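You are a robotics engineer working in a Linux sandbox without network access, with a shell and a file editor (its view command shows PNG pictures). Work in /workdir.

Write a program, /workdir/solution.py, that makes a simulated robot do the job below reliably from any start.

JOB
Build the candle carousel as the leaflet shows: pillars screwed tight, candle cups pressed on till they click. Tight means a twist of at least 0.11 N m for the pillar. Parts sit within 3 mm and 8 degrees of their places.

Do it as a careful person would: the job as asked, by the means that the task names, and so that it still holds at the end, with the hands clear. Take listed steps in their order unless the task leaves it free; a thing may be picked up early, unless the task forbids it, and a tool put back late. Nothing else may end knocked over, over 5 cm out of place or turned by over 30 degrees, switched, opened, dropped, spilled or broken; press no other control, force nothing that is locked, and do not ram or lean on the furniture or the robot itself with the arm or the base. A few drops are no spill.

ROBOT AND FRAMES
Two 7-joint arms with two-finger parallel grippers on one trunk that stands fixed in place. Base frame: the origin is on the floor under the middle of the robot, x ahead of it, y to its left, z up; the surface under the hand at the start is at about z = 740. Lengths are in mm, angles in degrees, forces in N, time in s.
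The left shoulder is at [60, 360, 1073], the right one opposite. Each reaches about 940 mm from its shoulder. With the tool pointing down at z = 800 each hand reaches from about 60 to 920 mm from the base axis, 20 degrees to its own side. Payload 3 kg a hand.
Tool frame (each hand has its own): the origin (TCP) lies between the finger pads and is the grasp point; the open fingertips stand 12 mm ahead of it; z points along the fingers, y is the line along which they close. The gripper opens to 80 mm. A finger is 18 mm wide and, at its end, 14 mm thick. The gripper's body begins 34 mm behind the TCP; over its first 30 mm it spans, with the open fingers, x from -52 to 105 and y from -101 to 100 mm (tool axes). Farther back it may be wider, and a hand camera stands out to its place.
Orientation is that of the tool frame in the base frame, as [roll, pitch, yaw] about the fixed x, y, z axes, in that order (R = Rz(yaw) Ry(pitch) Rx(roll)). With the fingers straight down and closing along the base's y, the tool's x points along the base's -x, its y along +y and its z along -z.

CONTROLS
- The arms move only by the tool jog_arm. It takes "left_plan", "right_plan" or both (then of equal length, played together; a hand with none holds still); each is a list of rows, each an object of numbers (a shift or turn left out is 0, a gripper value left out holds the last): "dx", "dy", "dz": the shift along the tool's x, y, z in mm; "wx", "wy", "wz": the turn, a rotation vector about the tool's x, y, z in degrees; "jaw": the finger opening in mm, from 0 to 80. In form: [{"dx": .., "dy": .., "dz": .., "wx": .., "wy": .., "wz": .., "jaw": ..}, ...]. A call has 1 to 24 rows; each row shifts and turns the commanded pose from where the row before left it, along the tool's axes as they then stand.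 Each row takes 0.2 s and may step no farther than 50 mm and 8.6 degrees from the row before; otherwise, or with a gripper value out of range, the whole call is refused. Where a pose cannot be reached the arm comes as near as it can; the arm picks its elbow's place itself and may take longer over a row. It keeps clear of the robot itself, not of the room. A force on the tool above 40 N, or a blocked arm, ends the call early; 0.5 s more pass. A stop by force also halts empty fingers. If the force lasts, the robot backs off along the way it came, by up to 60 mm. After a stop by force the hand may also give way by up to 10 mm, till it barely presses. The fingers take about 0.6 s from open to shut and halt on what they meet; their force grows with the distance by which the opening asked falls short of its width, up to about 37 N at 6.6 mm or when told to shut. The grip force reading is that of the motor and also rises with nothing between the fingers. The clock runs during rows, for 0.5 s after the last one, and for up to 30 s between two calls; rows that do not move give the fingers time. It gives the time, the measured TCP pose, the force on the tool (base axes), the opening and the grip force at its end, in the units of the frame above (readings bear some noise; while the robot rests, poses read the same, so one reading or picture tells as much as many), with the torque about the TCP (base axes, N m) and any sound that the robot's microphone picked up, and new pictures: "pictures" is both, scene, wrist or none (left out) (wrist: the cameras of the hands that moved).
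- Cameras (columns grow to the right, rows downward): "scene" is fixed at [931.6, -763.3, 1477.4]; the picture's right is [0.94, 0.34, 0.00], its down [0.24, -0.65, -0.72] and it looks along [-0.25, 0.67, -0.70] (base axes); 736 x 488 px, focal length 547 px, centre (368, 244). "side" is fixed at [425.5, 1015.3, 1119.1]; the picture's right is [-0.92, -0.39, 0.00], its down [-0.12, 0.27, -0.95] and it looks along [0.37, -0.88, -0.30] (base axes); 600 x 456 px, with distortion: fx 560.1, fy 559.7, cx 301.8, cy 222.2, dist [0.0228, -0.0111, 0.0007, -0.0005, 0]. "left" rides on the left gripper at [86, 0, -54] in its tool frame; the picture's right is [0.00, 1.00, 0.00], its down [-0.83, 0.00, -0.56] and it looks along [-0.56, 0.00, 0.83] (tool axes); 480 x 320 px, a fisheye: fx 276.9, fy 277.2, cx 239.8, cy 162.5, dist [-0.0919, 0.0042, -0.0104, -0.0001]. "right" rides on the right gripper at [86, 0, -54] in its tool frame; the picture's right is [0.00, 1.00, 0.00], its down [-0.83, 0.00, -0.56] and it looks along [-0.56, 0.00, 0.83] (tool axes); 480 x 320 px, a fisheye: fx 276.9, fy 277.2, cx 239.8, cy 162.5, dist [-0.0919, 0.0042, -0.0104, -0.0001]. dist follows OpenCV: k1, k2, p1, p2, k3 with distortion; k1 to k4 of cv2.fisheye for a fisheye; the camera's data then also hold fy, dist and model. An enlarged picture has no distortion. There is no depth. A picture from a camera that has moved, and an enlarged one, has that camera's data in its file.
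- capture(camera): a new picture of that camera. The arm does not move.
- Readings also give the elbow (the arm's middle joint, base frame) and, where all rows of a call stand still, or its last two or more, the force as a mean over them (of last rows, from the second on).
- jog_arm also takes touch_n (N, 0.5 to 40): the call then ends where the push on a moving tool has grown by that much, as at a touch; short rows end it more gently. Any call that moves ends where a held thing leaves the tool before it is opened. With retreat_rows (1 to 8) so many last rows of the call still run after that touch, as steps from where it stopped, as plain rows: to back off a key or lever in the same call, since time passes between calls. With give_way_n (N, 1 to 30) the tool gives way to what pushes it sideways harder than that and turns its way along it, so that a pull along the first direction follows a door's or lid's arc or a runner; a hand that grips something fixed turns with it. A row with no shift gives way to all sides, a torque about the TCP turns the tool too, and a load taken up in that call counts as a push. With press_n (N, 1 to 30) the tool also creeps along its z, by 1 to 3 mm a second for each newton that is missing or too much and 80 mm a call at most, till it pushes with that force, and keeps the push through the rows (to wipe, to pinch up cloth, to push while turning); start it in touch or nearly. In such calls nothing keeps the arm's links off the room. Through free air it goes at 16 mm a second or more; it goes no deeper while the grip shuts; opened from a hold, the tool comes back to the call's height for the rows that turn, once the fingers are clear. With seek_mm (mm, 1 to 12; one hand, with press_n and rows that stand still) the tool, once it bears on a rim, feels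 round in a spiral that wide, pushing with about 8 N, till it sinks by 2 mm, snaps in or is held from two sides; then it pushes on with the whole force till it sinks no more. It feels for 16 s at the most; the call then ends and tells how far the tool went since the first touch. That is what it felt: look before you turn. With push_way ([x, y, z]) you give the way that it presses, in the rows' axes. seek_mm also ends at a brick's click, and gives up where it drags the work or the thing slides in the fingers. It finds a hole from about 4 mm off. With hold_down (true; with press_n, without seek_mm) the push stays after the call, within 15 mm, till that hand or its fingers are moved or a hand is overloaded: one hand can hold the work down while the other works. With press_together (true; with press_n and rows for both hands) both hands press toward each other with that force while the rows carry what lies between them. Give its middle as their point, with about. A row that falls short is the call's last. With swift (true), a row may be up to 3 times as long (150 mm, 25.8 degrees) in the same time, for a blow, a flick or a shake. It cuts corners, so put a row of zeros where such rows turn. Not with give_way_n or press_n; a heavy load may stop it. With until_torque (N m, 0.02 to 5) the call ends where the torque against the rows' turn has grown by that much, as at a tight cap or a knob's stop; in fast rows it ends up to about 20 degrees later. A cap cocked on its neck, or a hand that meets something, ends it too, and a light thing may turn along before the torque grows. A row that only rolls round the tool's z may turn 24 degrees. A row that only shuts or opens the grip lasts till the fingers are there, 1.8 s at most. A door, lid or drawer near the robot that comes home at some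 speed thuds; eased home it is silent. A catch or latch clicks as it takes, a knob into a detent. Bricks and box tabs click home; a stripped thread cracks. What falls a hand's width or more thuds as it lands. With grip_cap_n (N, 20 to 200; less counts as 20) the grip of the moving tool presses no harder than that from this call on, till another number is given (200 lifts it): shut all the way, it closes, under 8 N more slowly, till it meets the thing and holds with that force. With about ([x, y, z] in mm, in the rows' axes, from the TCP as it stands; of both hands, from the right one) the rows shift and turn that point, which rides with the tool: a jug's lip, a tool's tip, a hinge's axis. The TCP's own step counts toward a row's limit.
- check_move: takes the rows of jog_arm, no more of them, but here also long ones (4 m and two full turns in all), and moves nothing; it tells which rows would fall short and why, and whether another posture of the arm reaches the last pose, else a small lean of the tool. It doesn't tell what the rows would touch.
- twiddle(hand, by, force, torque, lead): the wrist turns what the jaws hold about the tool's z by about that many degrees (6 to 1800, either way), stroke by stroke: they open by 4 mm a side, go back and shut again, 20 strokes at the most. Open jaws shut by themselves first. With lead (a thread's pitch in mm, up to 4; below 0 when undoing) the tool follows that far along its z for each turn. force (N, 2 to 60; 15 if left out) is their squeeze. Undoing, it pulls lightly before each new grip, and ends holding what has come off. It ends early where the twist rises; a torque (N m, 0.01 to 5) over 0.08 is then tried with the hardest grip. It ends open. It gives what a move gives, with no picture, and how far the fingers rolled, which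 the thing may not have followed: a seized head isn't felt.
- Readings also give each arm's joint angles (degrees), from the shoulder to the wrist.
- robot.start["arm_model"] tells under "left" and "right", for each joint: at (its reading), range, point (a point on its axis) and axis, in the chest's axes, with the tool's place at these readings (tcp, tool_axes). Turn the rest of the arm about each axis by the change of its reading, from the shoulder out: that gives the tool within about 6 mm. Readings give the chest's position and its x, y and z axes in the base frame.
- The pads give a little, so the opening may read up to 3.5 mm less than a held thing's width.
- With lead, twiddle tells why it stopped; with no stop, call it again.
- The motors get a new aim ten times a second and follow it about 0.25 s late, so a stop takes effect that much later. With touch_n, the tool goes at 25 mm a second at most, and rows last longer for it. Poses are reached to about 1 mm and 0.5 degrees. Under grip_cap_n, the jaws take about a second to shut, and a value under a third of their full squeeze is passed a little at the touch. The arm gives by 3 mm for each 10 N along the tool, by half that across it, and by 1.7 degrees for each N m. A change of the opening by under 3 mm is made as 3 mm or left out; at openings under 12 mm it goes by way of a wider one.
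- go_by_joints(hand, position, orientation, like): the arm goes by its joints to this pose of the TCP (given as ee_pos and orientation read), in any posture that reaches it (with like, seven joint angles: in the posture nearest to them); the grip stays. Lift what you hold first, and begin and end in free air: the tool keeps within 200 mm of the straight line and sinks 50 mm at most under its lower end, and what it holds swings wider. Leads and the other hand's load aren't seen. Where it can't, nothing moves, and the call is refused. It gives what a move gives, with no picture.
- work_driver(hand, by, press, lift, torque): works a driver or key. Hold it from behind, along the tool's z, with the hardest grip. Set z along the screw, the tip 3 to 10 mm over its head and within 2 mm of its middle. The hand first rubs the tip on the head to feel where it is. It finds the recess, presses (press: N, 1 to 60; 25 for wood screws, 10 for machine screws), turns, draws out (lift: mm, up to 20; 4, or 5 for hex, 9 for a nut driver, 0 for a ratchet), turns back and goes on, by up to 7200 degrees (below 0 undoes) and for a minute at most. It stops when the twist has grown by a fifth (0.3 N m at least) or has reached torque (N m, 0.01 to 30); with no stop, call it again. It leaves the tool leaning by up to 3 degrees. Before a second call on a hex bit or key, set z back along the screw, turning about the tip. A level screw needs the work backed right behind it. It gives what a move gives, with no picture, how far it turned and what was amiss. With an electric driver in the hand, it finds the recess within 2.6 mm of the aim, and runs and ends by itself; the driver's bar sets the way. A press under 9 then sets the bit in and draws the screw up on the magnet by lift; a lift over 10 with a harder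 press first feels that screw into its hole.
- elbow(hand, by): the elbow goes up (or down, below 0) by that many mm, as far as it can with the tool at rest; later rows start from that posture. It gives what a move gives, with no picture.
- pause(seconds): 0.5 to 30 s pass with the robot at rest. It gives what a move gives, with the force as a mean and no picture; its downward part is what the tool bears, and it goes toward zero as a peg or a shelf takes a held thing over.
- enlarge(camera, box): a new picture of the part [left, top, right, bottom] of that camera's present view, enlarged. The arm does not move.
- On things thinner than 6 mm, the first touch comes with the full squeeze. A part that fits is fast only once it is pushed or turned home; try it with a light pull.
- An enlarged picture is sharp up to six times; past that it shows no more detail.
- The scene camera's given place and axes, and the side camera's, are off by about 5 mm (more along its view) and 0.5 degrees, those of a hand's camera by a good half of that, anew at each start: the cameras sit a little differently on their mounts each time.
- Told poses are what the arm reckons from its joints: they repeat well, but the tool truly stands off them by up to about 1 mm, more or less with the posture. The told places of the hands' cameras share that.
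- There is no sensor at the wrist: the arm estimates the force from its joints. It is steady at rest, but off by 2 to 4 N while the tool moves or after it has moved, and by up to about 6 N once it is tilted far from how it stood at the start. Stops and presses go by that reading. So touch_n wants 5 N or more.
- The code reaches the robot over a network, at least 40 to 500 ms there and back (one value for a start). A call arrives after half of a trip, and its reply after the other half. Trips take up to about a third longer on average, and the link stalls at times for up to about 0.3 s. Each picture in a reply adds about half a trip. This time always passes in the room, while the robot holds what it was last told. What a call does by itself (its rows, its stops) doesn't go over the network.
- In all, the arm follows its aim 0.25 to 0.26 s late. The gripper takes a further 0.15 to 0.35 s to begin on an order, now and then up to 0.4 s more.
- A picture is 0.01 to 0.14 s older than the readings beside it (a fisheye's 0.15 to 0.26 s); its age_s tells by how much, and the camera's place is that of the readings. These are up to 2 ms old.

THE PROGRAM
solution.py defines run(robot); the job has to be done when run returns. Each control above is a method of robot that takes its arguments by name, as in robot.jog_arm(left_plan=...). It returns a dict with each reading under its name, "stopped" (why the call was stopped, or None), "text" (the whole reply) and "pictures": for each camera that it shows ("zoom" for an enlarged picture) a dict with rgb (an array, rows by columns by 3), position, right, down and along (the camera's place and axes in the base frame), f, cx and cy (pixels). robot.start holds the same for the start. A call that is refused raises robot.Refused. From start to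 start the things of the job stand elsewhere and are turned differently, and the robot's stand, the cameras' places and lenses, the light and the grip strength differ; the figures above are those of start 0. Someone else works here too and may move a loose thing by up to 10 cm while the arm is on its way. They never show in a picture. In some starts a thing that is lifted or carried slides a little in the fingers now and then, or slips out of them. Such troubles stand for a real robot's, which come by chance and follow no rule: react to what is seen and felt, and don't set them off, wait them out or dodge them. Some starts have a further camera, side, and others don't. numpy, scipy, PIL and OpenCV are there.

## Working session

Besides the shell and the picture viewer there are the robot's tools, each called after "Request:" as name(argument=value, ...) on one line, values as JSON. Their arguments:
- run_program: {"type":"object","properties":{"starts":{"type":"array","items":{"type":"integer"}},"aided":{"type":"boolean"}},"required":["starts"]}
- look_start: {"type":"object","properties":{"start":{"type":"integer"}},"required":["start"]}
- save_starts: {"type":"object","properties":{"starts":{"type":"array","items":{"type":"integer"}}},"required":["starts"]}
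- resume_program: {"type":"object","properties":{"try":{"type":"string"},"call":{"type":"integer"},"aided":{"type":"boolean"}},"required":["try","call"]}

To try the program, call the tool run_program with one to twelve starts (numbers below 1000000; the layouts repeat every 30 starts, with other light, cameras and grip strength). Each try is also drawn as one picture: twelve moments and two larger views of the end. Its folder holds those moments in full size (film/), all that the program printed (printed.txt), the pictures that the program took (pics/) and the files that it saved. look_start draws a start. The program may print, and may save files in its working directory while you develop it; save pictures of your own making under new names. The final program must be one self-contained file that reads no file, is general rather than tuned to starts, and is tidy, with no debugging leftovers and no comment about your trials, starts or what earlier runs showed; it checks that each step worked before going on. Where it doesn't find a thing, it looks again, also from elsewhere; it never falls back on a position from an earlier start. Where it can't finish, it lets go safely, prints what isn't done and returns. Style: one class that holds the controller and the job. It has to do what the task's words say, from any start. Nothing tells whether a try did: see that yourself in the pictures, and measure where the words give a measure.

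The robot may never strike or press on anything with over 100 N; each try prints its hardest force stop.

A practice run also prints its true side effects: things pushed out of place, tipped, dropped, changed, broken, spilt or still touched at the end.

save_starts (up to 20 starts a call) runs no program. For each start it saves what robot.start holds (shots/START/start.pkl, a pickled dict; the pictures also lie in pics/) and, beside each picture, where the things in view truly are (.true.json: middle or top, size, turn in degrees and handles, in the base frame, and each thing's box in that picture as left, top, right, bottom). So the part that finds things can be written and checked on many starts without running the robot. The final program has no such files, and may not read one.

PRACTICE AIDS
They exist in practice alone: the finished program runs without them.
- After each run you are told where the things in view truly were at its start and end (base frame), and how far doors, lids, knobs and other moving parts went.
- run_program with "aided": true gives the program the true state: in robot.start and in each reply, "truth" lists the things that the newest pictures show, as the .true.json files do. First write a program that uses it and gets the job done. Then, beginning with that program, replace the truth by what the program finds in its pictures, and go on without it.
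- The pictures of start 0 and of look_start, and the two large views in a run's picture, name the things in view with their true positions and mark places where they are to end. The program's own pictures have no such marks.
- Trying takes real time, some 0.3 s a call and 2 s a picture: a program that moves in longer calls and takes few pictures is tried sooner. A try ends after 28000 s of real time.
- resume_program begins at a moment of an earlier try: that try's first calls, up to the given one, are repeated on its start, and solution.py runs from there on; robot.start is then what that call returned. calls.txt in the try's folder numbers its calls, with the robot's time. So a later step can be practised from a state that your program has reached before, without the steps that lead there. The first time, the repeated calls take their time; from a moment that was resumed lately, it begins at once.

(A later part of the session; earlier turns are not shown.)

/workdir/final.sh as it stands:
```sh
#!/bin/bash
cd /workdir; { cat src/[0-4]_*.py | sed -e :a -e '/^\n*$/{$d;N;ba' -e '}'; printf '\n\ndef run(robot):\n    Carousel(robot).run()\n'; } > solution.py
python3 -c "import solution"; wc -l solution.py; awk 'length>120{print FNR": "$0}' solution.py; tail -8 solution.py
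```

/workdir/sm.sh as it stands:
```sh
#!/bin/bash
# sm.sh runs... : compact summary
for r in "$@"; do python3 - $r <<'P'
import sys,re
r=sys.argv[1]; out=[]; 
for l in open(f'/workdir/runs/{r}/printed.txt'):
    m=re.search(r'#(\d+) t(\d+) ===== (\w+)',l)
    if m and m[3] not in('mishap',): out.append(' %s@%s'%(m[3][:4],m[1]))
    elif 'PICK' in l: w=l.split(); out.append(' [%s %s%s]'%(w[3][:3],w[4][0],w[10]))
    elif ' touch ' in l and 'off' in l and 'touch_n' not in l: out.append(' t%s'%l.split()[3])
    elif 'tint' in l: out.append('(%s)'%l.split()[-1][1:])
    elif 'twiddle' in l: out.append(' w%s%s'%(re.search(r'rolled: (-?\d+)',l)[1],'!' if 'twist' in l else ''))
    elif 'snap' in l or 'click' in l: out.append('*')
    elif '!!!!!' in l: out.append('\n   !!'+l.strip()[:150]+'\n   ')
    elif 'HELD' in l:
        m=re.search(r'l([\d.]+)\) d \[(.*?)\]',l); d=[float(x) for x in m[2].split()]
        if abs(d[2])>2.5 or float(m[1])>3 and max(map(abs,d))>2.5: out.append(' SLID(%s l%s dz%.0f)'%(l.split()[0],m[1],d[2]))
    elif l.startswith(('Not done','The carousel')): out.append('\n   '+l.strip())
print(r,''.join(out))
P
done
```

Request:
resume_program(try="042_start2", call=227, aided=true)

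```text
start 2: the program ran to its end; ended at 1068 s after 121 calls; force stops 0; side effects: none; picture: runs/044_start2/film.png
truly, at the start (base frame, mm): carousel base middle [760.0, 82.0, 761.0], turned 179.0 degrees; carousel platter middle [628.0, 297.0, 825.0], turned -57.0 degrees; dog figure middle [820.0, -154.0, 763.0], turned -148.0 degrees; doghouse figure middle [633.0, -151.0, 762.0], turned 141.0 degrees; fir tree figure middle [606.0, -273.0, 766.0], turned -24.0 degrees; crossbeam middle [658.0, 494.0, 746.0], turned -53.0 degrees; fan wheel middle [845.0, 345.0, 765.0], turned -169.0 degrees; red candle middle [758.0, -84.0, 786.0], turned -92.0 degrees; red candle middle [756.0, -126.0, 786.0], turned -92.0 degrees; red candle middle [754.0, -168.0, 786.0], turned -92.0 degrees; red candle middle [753.0, -210.0, 786.0], turned -92.0 degrees; pillar middle [751.0, -258.0, 819.0], turned -2.0 degrees; pillar middle [749.0, -308.0, 819.0], turned -2.0 degrees; candle cup middle [671.0, -207.0, 754.0], turned 168.0 degrees; candle cup middle [649.0, -398.0, 754.0], turned 14.0 degrees; candle cup middle [672.0, -309.0, 754.0], turned -112.0 degrees
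truly, at the end (base frame, mm): carousel base middle [649.0, 21.0, 761.0], turned -166.0 degrees; carousel platter middle [649.0, 21.0, 849.0], turned 157.0 degrees; dog figure middle [820.0, -154.0, 763.0], turned -148.0 degrees; doghouse figure middle [669.0, -6.0, 792.0], turned 94.0 degrees; fir tree figure middle [606.0, -273.0, 766.0], turned -24.0 degrees; crossbeam middle [658.0, 494.0, 746.0], turned -53.0 degrees; fan wheel middle [845.0, 345.0, 765.0], turned -169.0 degrees; red candle middle [758.0, -84.0, 786.0], turned -92.0 degrees; red candle middle [756.0, -126.0, 786.0], turned -92.0 degrees; red candle middle [754.0, -168.0, 786.0], turned -92.0 degrees; red candle middle [753.0, -210.0, 786.0], turned -92.0 degrees; pillar middle [717.0, 38.0, 832.0], turned 14.0 degrees; pillar middle [581.0, 3.0, 832.0], turned 31.0 degrees; candle cup middle [694.0, 96.0, 774.0], turned 88.0 degrees; candle cup middle [649.0, -398.0, 754.0], turned 14.0 degrees; candle cup middle [672.0, -309.0, 754.0], turned -112.0 degrees
```

```bash
cd /workdir; ./sm.sh 044_start2; ./final.sh | head -3; cp solution.py final_v5.py; cp -r src src_bak10; python3 -m pyflakes solution.py 2>/dev/null; grep -n "on_deck\|best_pose" solution.py
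```

```text
044_start2  work@227 [hou r-20] SLID(#253 l82.3 dz2) t1.3 work@263 [hou r50] t0.0 work@300 hous@321 [hou r-36](0.72) t2.6(0.22) end@348
1687 solution.py
                self.park(hand)
        undone = [f'place a {kind}' for kind, _, _ in self.empty_seats()]
```

Request:
run_program(starts=[321,322,323,324,325,326,327,328,329,330])

```text
start 321: the program ran to its end; ended at 1457 s after 646 calls; force stops 0; side effects: none; picture: runs/045_start321/film.png
truly, at the start (base frame, mm): carousel base middle [695.0, 109.0, 761.0], turned -85.0 degrees; carousel platter middle [608.0, 328.0, 825.0], turned -161.0 degrees; dog figure middle [604.0, -337.0, 763.0], turned -122.0 degrees; doghouse figure middle [677.0, -318.0, 762.0], turned -84.0 degrees; fir tree figure middle [779.0, -422.0, 766.0], turned -86.0 degrees; crossbeam middle [684.0, 595.0, 746.0], turned 18.0 degrees; fan wheel middle [830.0, 408.0, 765.0], turned 84.0 degrees; red candle middle [768.0, -60.0, 786.0], turned -86.0 degrees; red candle middle [771.0, -102.0, 786.0], turned -86.0 degrees; red candle middle [773.0, -144.0, 786.0], turned -86.0 degrees; red candle middle [776.0, -186.0, 786.0], turned -86.0 degrees; pillar middle [779.0, -233.0, 819.0], turned 4.0 degrees; pillar middle [782.0, -283.0, 819.0], turned 4.0 degrees; candle cup middle [615.0, -134.0, 754.0], turned -56.0 degrees; candle cup middle [871.0, -1.0, 754.0], turned 96.0 degrees; candle cup middle [850.0, -109.0, 754.0], turned 42.0 degrees
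truly, at the end (base frame, mm): carousel base middle [655.0, 42.0, 761.0], turned -179.0 degrees; carousel platter middle [655.0, 42.0, 849.0], turned -115.0 degrees; dog figure middle [660.0, 9.0, 793.0], turned 6.0 degrees; doghouse figure middle [682.0, 62.0, 792.0], turned 4.0 degrees; fir tree figure middle [624.0, 57.0, 796.0], turned 175.0 degrees; crossbeam middle [654.0, 42.0, 891.0], turned 2.0 degrees; fan wheel middle [655.0, 42.0, 943.0], turned 49.0 degrees; red candle middle [715.0, 106.0, 810.0], turned -164.0 degrees; red candle middle [594.0, -22.0, 810.0], turned -88.0 degrees; red candle middle [718.0, -18.0, 810.0], turned -28.0 degrees; red candle middle [592.0, 103.0, 810.0], turned 153.0 degrees; pillar middle [725.0, 43.0, 832.0], turned 4.0 degrees; pillar middle [585.0, 41.0, 832.0], turned 31.0 degrees; candle cup middle [715.0, 105.0, 774.0], turned -62.0 degrees; candle cup middle [718.0, -19.0, 774.0], turned -179.0 degrees; candle cup middle [594.0, -21.0, 774.0], turned -104.0 degrees
Looking again, because no way was found to bring the house to its place.
The carousel is built.

start 322: the program ran to its end; ended at 1379 s after 572 calls; force stops 0; side effects: none; picture: runs/045_start322/film.png
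truly, at the start (base frame, mm): carousel base middle [744.0, -1.0, 761.0], turned -88.0 degrees; carousel platter middle [604.0, 208.0, 825.0], turned -124.0 degrees; dog figure middle [885.0, -167.0, 763.0], turned -117.0 degrees; doghouse figure middle [625.0, -409.0, 762.0], turned -2.0 degrees; fir tree figure middle [916.0, -387.0, 766.0], turned 144.0 degrees; crossbeam middle [606.0, 504.0, 746.0], turned 77.0 degrees; fan wheel middle [855.0, 376.0, 765.0], turned 7.0 degrees; red candle middle [797.0, -170.0, 786.0], turned -90.0 degrees; red candle middle [797.0, -212.0, 786.0], turned -90.0 degrees; red candle middle [797.0, -254.0, 786.0], turned -90.0 degrees; red candle middle [797.0, -296.0, 786.0], turned -90.0 degrees; pillar middle [797.0, -344.0, 819.0], turned 0.0 degrees; pillar middle [797.0, -394.0, 819.0], turned 0.0 degrees; candle cup middle [723.0, -192.0, 754.0], turned -173.0 degrees; candle cup middle [564.0, 32.0, 754.0], turned 74.0 degrees; candle cup middle [691.0, -509.0, 754.0], turned -175.0 degrees
truly, at the end (base frame, mm): carousel base middle [700.0, -33.0, 761.0], turned -165.0 degrees; carousel platter middle [700.0, -33.0, 849.0], turned -106.0 degrees; dog figure middle [710.0, -66.0, 793.0], turned 14.0 degrees; doghouse figure middle [724.0, -10.0, 792.0], turned 13.0 degrees; fir tree figure middle [668.0, -24.0, 796.0], turned 97.0 degrees; crossbeam middle [701.0, -33.0, 891.0], turned 15.0 degrees; fan wheel middle [700.0, -33.0, 943.0], turned -31.0 degrees; red candle middle [776.0, -77.0, 810.0], turned -14.0 degrees; red candle middle [656.0, -110.0, 810.0], turned -75.0 degrees; red candle middle [624.0, 11.0, 810.0], turned 167.0 degrees; red candle middle [743.0, 43.0, 810.0], turned 165.0 degrees;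 pillar middle [767.0, -15.0, 832.0], turned 19.0 degrees; pillar middle [632.0, -52.0, 832.0], turned 36.0 degrees; candle cup middle [776.0, -77.0, 774.0], turned 8.0 degrees; candle cup middle [743.0, 43.0, 774.0], turned 46.0 degrees; candle cup middle [656.0, -109.0, 774.0], turned -174.0 degrees
Looking again, because the platter is not where it was.
The carousel is built.

start 323: the program ran to its end; ended at 1564 s after 611 calls; force stops 0; side effects: none; picture: runs/045_start323/film.png
truly, at the start (base frame, mm): carousel base middle [753.0, 46.0, 761.0], turned -13.0 degrees; carousel platter middle [636.0, 274.0, 825.0], turned 6.0 degrees; dog figure middle [878.0, -132.0, 763.0], turned -66.0 degrees; doghouse figure middle [644.0, -123.0, 762.0], turned 4.0 degrees; fir tree figure middle [625.0, -308.0, 766.0], turned -166.0 degrees; crossbeam middle [668.0, 497.0, 746.0], turned 62.0 degrees; fan wheel middle [819.0, 283.0, 765.0], turned 0.0 degrees; red candle middle [748.0, -129.0, 786.0], turned -88.0 degrees; red candle middle [750.0, -171.0, 786.0], turned -88.0 degrees; red candle middle [751.0, -213.0, 786.0], turned -88.0 degrees; red candle middle [753.0, -255.0, 786.0], turned -88.0 degrees; pillar middle [755.0, -303.0, 819.0], turned 2.0 degrees; pillar middle [756.0, -353.0, 819.0], turned 2.0 degrees; candle cup middle [600.0, -263.0, 754.0], turned -91.0 degrees; candle cup middle [829.0, -315.0, 754.0], turned 0.0 degrees; candle cup middle [684.0, -371.0, 754.0], turned 111.0 degrees
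truly, at the end (base frame, mm): carousel base middle [660.0, 15.0, 761.0], turned 9.0 degrees; carousel platter middle [660.0, 15.0, 849.0], turned 7.0 degrees; dog figure middle [666.0, -18.0, 793.0], turned 6.0 degrees; doghouse figure middle [687.0, 36.0, 792.0], turned 6.0 degrees; fir tree figure middle [629.0, 29.0, 796.0], turned 80.0 degrees; crossbeam middle [660.0, 15.0, 891.0], turned -171.0 degrees; fan wheel middle [660.0, 15.0, 943.0], turned -24.0 degrees; red candle middle [732.0, -36.0, 810.0], turned -20.0 degrees; red candle middle [589.0, 67.0, 810.0], turned 160.0 degrees; red candle middle [711.0, 87.0, 810.0], turned -83.0 degrees; red candle middle [609.0, -57.0, 810.0], turned -66.0 degrees; pillar middle [729.0, 27.0, 832.0], turned 15.0 degrees; pillar middle [591.0, 4.0, 832.0], turned 30.0 degrees; candle cup middle [711.0, 86.0, 774.0], turned -148.0 degrees; candle cup middle [731.0, -36.0, 774.0], turned 54.0 degrees; candle cup middle [609.0, -56.0, 774.0], turned 73.0 degrees
Looking again, because the way the house sits in the fingers leaves the hand no room.
The carousel is built.

start 324: the program ran to its end; ended at 1348 s after 585 calls; force stops 0; side effects: none; picture: runs/045_start324/film.png
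truly, at the start (base frame, mm): carousel base middle [744.0, -50.0, 761.0], turned -90.0 degrees; carousel platter middle [730.0, 134.0, 825.0], turned -1.0 degrees; dog figure middle [665.0, -237.0, 763.0], turned 62.0 degrees; doghouse figure middle [850.0, -240.0, 762.0], turned 11.0 degrees; fir tree figure middle [627.0, -343.0, 766.0], turned 50.0 degrees; crossbeam middle [681.0, 324.0, 746.0], turned 79.0 degrees; fan wheel middle [951.0, 291.0, 765.0], turned -105.0 degrees; red candle middle [782.0, -222.0, 786.0], turned -90.0 degrees; red candle middle [782.0, -264.0, 786.0], turned -90.0 degrees; red candle middle [782.0, -306.0, 786.0], turned -90.0 degrees; red candle middle [782.0, -348.0, 786.0], turned -90.0 degrees; pillar middle [782.0, -396.0, 819.0], turned 0.0 degrees; pillar middle [782.0, -446.0, 819.0], turned 0.0 degrees; candle cup middle [852.0, -300.0, 754.0], turned 105.0 degrees; candle cup middle [579.0, -156.0, 754.0], turned 0.0 degrees; candle cup middle [716.0, -337.0, 754.0], turned 29.0 degrees
truly, at the end (base frame, mm): carousel base middle [683.0, -59.0, 761.0], turned -179.0 degrees; carousel platter middle [683.0, -59.0, 849.0], turned -179.0 degrees; dog figure middle [680.0, -25.0, 793.0], turned -179.0 degrees; doghouse figure middle [654.0, -77.0, 792.0], turned -178.0 degrees; fir tree figure middle [713.0, -75.0, 796.0], turned 126.0 degrees; crossbeam middle [683.0, -59.0, 891.0], turned -179.0 degrees; fan wheel middle [683.0, -59.0, 943.0], turned -45.0 degrees; red candle middle [620.0, 3.0, 810.0], turned 152.0 degrees; red candle middle [623.0, -121.0, 810.0], turned -86.0 degrees; red candle middle [746.0, -120.0, 810.0], turned -29.0 degrees; red candle middle [744.0, 5.0, 810.0], turned 152.0 degrees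; pillar middle [753.0, -57.0, 832.0], turned 6.0 degrees; pillar middle [613.0, -60.0, 832.0], turned 31.0 degrees; candle cup middle [622.0, -121.0, 774.0], turned 8.0 degrees; candle cup middle [745.0, 4.0, 774.0], turned -149.0 degrees; candle cup middle [621.0, 3.0, 774.0], turned -62.0 degrees
The carousel is built.

start 325: the program ran to its end; ended at 1299 s after 630 calls; force stops 0; side effects: none; picture: runs/045_start325/film.png
truly, at the start (base frame, mm): carousel base middle [825.0, 20.0, 761.0], turned -2.0 degrees; carousel platter middle [622.0, 126.0, 825.0], turned -108.0 degrees; dog figure middle [645.0, -435.0, 763.0], turned 31.0 degrees; doghouse figure middle [635.0, -382.0, 762.0], turned 109.0 degrees; fir tree figure middle [873.0, -287.0, 766.0], turned -28.0 degrees; crossbeam middle [624.0, 402.0, 746.0], turned -77.0 degrees; fan wheel middle [816.0, 341.0, 765.0], turned 69.0 degrees; red candle middle [759.0, -185.0, 786.0], turned -83.0 degrees; red candle middle [764.0, -226.0, 786.0], turned -83.0 degrees; red candle middle [769.0, -268.0, 786.0], turned -83.0 degrees; red candle middle [774.0, -310.0, 786.0], turned -83.0 degrees; pillar middle [780.0, -358.0, 819.0], turned 7.0 degrees; pillar middle [786.0, -407.0, 819.0], turned 7.0 degrees; candle cup middle [633.0, -79.0, 754.0], turned 63.0 degrees; candle cup middle [757.0, -511.0, 754.0], turned -148.0 degrees; candle cup middle [605.0, 28.0, 754.0], turned -92.0 degrees
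truly, at the end (base frame, mm): carousel base middle [646.0, -66.0, 761.0], turned 17.0 degrees; carousel platter middle [646.0, -66.0, 849.0], turned -105.0 degrees; dog figure middle [657.0, -97.0, 793.0], turned 17.0 degrees; doghouse figure middle [670.0, -41.0, 792.0], turned 16.0 degrees; fir tree figure middle [613.0, -57.0, 796.0], turned -108.0 degrees; crossbeam middle [646.0, -66.0, 891.0], turned -162.0 degrees; fan wheel middle [646.0, -66.0, 943.0], turned 33.0 degrees; red candle middle [687.0, 12.0, 810.0], turned -87.0 degrees; red candle middle [724.0, -107.0, 810.0], turned -10.0 degrees; red candle middle [606.0, -144.0, 810.0], turned -72.0 degrees; red candle middle [569.0, -25.0, 810.0], turned -175.0 degrees; pillar middle [713.0, -45.0, 832.0], turned 24.0 degrees; pillar middle [579.0, -87.0, 832.0], turned 48.0 degrees; candle cup middle [606.0, -144.0, 774.0], turned 21.0 degrees; candle cup middle [724.0, -107.0, 774.0], turned -41.0 degrees; candle cup middle [569.0, -25.0, 774.0], turned 137.0 degrees
The carousel is built.

start 326: the program ran to its end; ended at 1314 s after 561 calls; force stops 0; side effects: none; picture: runs/045_start326/film.png
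truly, at the start (base frame, mm): carousel base middle [719.0, 139.0, 761.0], turned -88.0 degrees; carousel platter middle [604.0, 353.0, 825.0], turned 48.0 degrees; dog figure middle [569.0, -247.0, 763.0], turned 144.0 degrees; doghouse figure middle [727.0, -231.0, 762.0], turned -172.0 degrees; fir tree figure middle [697.0, -117.0, 766.0], turned 40.0 degrees; crossbeam middle [616.0, 567.0, 746.0], turned -123.0 degrees; fan wheel middle [829.0, 454.0, 765.0], turned -107.0 degrees; red candle middle [881.0, -90.0, 786.0], turned -110.0 degrees; red candle middle [866.0, -129.0, 786.0], turned -110.0 degrees; red candle middle [851.0, -169.0, 786.0], turned -110.0 degrees; red candle middle [837.0, -208.0, 786.0], turned -110.0 degrees; pillar middle [820.0, -253.0, 819.0], turned -20.0 degrees; pillar middle [802.0, -300.0, 819.0], turned -20.0 degrees; candle cup middle [759.0, -388.0, 754.0], turned -121.0 degrees; candle cup middle [708.0, -329.0, 754.0], turned -54.0 degrees; candle cup middle [559.0, -82.0, 754.0], turned -148.0 degrees
truly, at the end (base frame, mm): carousel base middle [662.0, 15.0, 761.0], turned -176.0 degrees; carousel platter middle [662.0, 15.0, 849.0], turned -178.0 degrees; dog figure middle [658.0, 48.0, 793.0], turned -178.0 degrees; doghouse figure middle [633.0, -4.0, 792.0], turned -175.0 degrees; fir tree figure middle [691.0, -2.0, 796.0], turned 57.0 degrees; crossbeam middle [661.0, 15.0, 891.0], turned -175.0 degrees; fan wheel middle [662.0, 14.0, 943.0], turned -148.0 degrees; red candle middle [595.0, 71.0, 810.0], turned 169.0 degrees; red candle middle [719.0, 82.0, 810.0], turned 157.0 degrees; red candle middle [605.0, -52.0, 810.0], turned -70.0 degrees; red candle middle [729.0, -43.0, 810.0], turned -40.0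 degrees; pillar middle [732.0, 20.0, 832.0], turned -10.0 degrees; pillar middle [592.0, 9.0, 832.0], turned 5.0 degrees; candle cup middle [605.0, -52.0, 774.0], turned -100.0 degrees; candle cup middle [728.0, -42.0, 774.0], turned -3.0 degrees; candle cup middle [719.0, 81.0, 774.0], turned 67.0 degrees
Looking again, because the fan is not where it was.
The carousel is built.

start 327: the program ran to its end; ended at 1710 s after 653 calls; force stops 0; side effects: none; picture: runs/045_start327/film.png
truly, at the start (base frame, mm): carousel base middle [744.0, 0.0, 761.0], turned -90.0 degrees; carousel platter middle [685.0, 182.0, 825.0], turned 99.0 degrees; dog figure middle [573.0, 98.0, 763.0], turned 77.0 degrees; doghouse figure middle [812.0, -353.0, 762.0], turned -88.0 degrees; fir tree figure middle [830.0, -202.0, 766.0], turned 8.0 degrees; crossbeam middle [660.0, 414.0, 746.0], turned 115.0 degrees; fan wheel middle [853.0, 363.0, 765.0], turned 178.0 degrees; red candle middle [734.0, -186.0, 786.0], turned -87.0 degrees; red candle middle [737.0, -228.0, 786.0], turned -87.0 degrees; red candle middle [739.0, -270.0, 786.0], turned -87.0 degrees; red candle middle [741.0, -312.0, 786.0], turned -87.0 degrees; pillar middle [744.0, -360.0, 819.0], turned 3.0 degrees; pillar middle [747.0, -410.0, 819.0], turned 3.0 degrees; candle cup middle [583.0, 40.0, 754.0], turned 152.0 degrees; candle cup middle [618.0, -468.0, 754.0], turned -40.0 degrees; candle cup middle [646.0, -165.0, 754.0], turned -161.0 degrees
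truly, at the end (base frame, mm): carousel base middle [655.0, -1.0, 761.0], turned -166.0 degrees; carousel platter middle [656.0, -1.0, 849.0], turned -46.0 degrees; dog figure middle [645.0, 31.0, 793.0], turned -168.0 degrees; doghouse figure middle [632.0, -25.0, 792.0], turned -166.0 degrees; fir tree figure middle [688.0, -10.0, 796.0], turned -6.0 degrees; crossbeam middle [654.0, -1.0, 891.0], turned 14.0 degrees; fan wheel middle [655.0, -1.0, 943.0], turned 149.0 degrees; red candle middle [610.0, -76.0, 810.0], turned -76.0 degrees; red candle middle [701.0, 74.0, 810.0], turned -77.0 degrees; red candle middle [580.0, 45.0, 810.0], turned 164.0 degrees; red candle middle [730.0, -47.0, 810.0], turned 0.0 degrees; pillar middle [587.0, -17.0, 832.0], turned 31.0 degrees; pillar middle [723.0, 16.0, 832.0], turned 29.0 degrees; candle cup middle [730.0, -46.0, 774.0], turned 136.0 degrees; candle cup middle [610.0, -76.0, 774.0], turned -71.0 degrees; candle cup middle [701.0, 74.0, 774.0], turned 128.0 degrees
Looking again, because the platter is no longer where it was.
The carousel is built.

start 328: the program ran to its end; ended at 1316 s after 580 calls; force stops 0; side effects: none; picture: runs/045_start328/film.png
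truly, at the start (base frame, mm): carousel base middle [783.0, -10.0, 761.0], turned -101.0 degrees; carousel platter middle [654.0, 190.0, 825.0], turned -95.0 degrees; dog figure middle [850.0, -423.0, 763.0], turned 46.0 degrees; doghouse figure middle [591.0, -202.0, 762.0], turned 12.0 degrees; fir tree figure middle [628.0, -446.0, 766.0], turned 177.0 degrees; crossbeam middle [642.0, 390.0, 746.0], turned -120.0 degrees; fan wheel middle [907.0, 385.0, 765.0], turned -134.0 degrees; red candle middle [765.0, -179.0, 786.0], turned -86.0 degrees; red candle middle [768.0, -221.0, 786.0], turned -86.0 degrees; red candle middle [771.0, -263.0, 786.0], turned -86.0 degrees; red candle middle [774.0, -305.0, 786.0], turned -86.0 degrees; pillar middle [777.0, -353.0, 819.0], turned 4.0 degrees; pillar middle [781.0, -403.0, 819.0], turned 4.0 degrees; candle cup middle [609.0, -65.0, 754.0], turned 70.0 degrees; candle cup middle [859.0, -353.0, 754.0], turned -103.0 degrees; candle cup middle [684.0, -199.0, 754.0], turned 51.0 degrees
truly, at the end (base frame, mm): carousel base middle [660.0, -34.0, 761.0], turned -175.0 degrees; carousel platter middle [660.0, -34.0, 849.0], turned -116.0 degrees; dog figure middle [665.0, -67.0, 793.0], turned 4.0 degrees; doghouse figure middle [689.0, -14.0, 792.0], turned -175.0 degrees; fir tree figure middle [630.0, -19.0, 796.0], turned 89.0 degrees; crossbeam middle [661.0, -35.0, 891.0], turned 5.0 degrees; fan wheel middle [660.0, -33.0, 943.0], turned 155.0 degrees; red candle middle [718.0, 32.0, 810.0], turned -72.0 degrees; red candle middle [593.0, 23.0, 810.0], turned 155.0 degrees; red candle middle [604.0, -101.0, 810.0], turned -85.0 degrees; red candle middle [727.0, -91.0, 810.0], turned -10.0 degrees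; pillar middle [730.0, -28.0, 832.0], turned 6.0 degrees; pillar middle [591.0, -40.0, 832.0], turned 22.0 degrees; candle cup middle [727.0, -91.0, 774.0], turned 87.0 degrees; candle cup middle [604.0, -101.0, 774.0], turned -53.0 degrees; candle cup middle [717.0, 33.0, 774.0], turned -20.0 degrees
Looking again, because the platter is no longer where it was.
The carousel is built.

start 329: the program ran to its end; ended at 1604 s after 709 calls; force stops 0; side effects: none; picture: runs/045_start329/film.png
truly, at the start (base frame, mm): carousel base middle [782.0, -63.0, 761.0], turned -87.0 degrees; carousel platter middle [605.0, 152.0, 825.0], turned 144.0 degrees; dog figure middle [870.0, -237.0, 763.0], turned -86.0 degrees; doghouse figure middle [690.0, -416.0, 762.0], turned -169.0 degrees; fir tree figure middle [599.0, -285.0, 766.0], turned -40.0 degrees; crossbeam middle [617.0, 328.0, 746.0], turned 85.0 degrees; fan wheel middle [792.0, 257.0, 765.0], turned -94.0 degrees; red candle middle [789.0, -228.0, 786.0], turned -90.0 degrees; red candle middle [789.0, -270.0, 786.0], turned -90.0 degrees; red candle middle [789.0, -312.0, 786.0], turned -90.0 degrees; red candle middle [789.0, -354.0, 786.0], turned -90.0 degrees; pillar middle [789.0, -402.0, 819.0], turned 0.0 degrees; pillar middle [789.0, -452.0, 819.0], turned 0.0 degrees; candle cup middle [714.0, -266.0, 754.0], turned -145.0 degrees; candle cup middle [623.0, -390.0, 754.0], turned -147.0 degrees; candle cup middle [645.0, -229.0, 754.0], turned -138.0 degrees
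truly, at the end (base frame, mm): carousel base middle [658.0, -44.0, 761.0], turned -178.0 degrees; carousel platter middle [658.0, -44.0, 849.0], turned -58.0 degrees; dog figure middle [654.0, -10.0, 793.0], turned -176.0 degrees; doghouse figure middle [630.0, -63.0, 792.0], turned -178.0 degrees; fir tree figure middle [688.0, -60.0, 796.0], turned 134.0 degrees; crossbeam middle [658.0, -44.0, 891.0], turned -177.0 degrees; fan wheel middle [659.0, -44.0, 943.0], turned -117.0 degrees; red candle middle [718.0, 20.0, 810.0], turned -72.0 degrees; red candle middle [594.0, 16.0, 810.0], turned 153.0 degrees; red candle middle [723.0, -104.0, 810.0], turned -27.0 degrees; red candle middle [599.0, -109.0, 810.0], turned -73.0 degrees; pillar middle [728.0, -41.0, 832.0], turned 9.0 degrees; pillar middle [588.0, -47.0, 832.0], turned 22.0 degrees; candle cup middle [594.0, 16.0, 774.0], turned -131.0 degrees; candle cup middle [723.0, -103.0, 774.0], turned -130.0 degrees; candle cup middle [718.0, 21.0, 774.0], turned 135.0 degrees
Looking again, because the dog does not look as it should.
The carousel is built.

start 330: the program ran to its end; ended at 1375 s after 592 calls; force stops 0; side effects: none; picture: runs/045_start330/film.png
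truly, at the start (base frame, mm): carousel base middle [673.0, -16.0, 761.0], turned 176.0 degrees; carousel platter middle [708.0, 209.0, 825.0], turned 103.0 degrees; dog figure middle [706.0, -363.0, 763.0], turned 32.0 degrees; doghouse figure middle [859.0, -418.0, 762.0], turned 158.0 degrees; fir tree figure middle [706.0, -300.0, 766.0], turned -66.0 degrees; crossbeam middle [650.0, 417.0, 746.0], turned -113.0 degrees; fan wheel middle [837.0, 426.0, 765.0], turned -32.0 degrees; red candle middle [787.0, -199.0, 786.0], turned -94.0 degrees; red candle middle [785.0, -241.0, 786.0], turned -94.0 degrees; red candle middle [782.0, -282.0, 786.0], turned -94.0 degrees; red candle middle [779.0, -324.0, 786.0], turned -94.0 degrees; pillar middle [776.0, -372.0, 819.0], turned -4.0 degrees; pillar middle [773.0, -422.0, 819.0], turned -4.0 degrees; candle cup middle [697.0, -230.0, 754.0], turned 150.0 degrees; candle cup middle [620.0, -188.0, 754.0], turned 42.0 degrees; candle cup middle [579.0, -253.0, 754.0], turned 61.0 degrees
truly, at the end (base frame, mm): carousel base middle [661.0, -21.0, 761.0], turned -173.0 degrees; carousel platter middle [661.0, -21.0, 849.0], turned 130.0 degrees; dog figure middle [669.0, -53.0, 793.0], turned 9.0 degrees; doghouse figure middle [686.0, 2.0, 792.0], turned 9.0 degrees; fir tree figure middle [629.0, -9.0, 796.0], turned -132.0 degrees; crossbeam middle [661.0, -22.0, 891.0], turned 7.0 degrees; fan wheel middle [661.0, -21.0, 943.0], turned -66.0 degrees; red candle middle [591.0, 33.0, 810.0], turned 159.0 degrees; red candle middle [730.0, -75.0, 810.0], turned -22.0 degrees; red candle middle [714.0, 48.0, 810.0], turned -83.0 degrees; red candle middle [607.0, -91.0, 810.0], turned -68.0 degrees; pillar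 middle [730.0, -12.0, 832.0], turned 18.0 degrees; pillar middle [591.0, -30.0, 832.0], turned 48.0 degrees; candle cup middle [592.0, 33.0, 774.0], turned 156.0 degrees; candle cup middle [715.0, 48.0, 774.0], turned -41.0 degrees; candle cup middle [730.0, -75.0, 774.0], turned 52.0 degrees
Looking again, because the left hand was stopped on its way: stopped in row 6 (left hand): the held thing left the tool; the commanded pose is now the measured one.
The carousel is built.
```

```bash
cd /workdir; cmp solution.py final_v5.py && echo same; grep -c . runs/045_start330/calls.txt; grep -n "open(\|pickle\|import os\|truth" solution.py
```

```text
same
592
```

View /workdir/runs/045_start330/film.png

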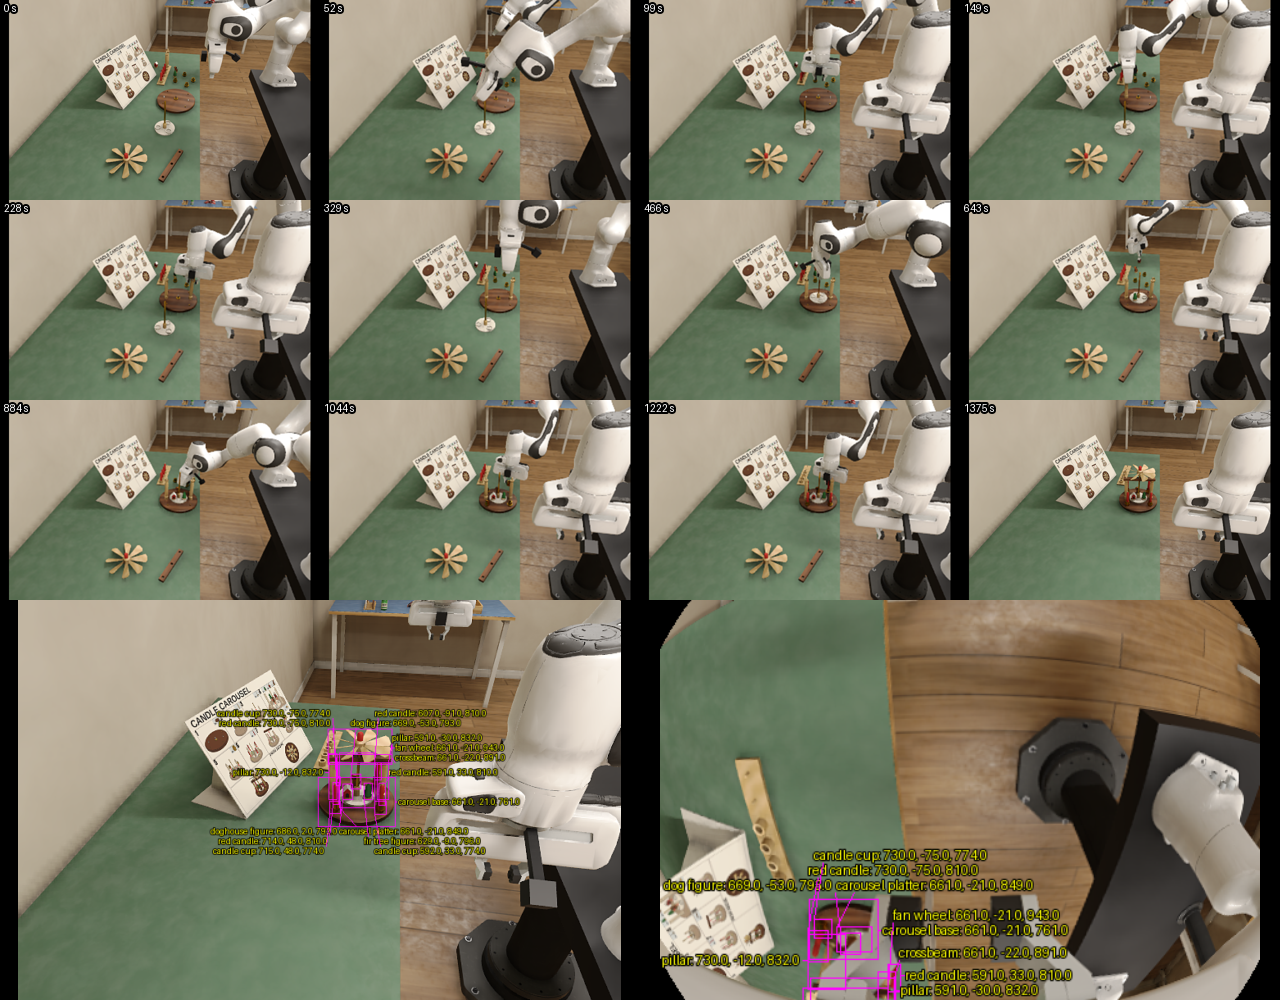

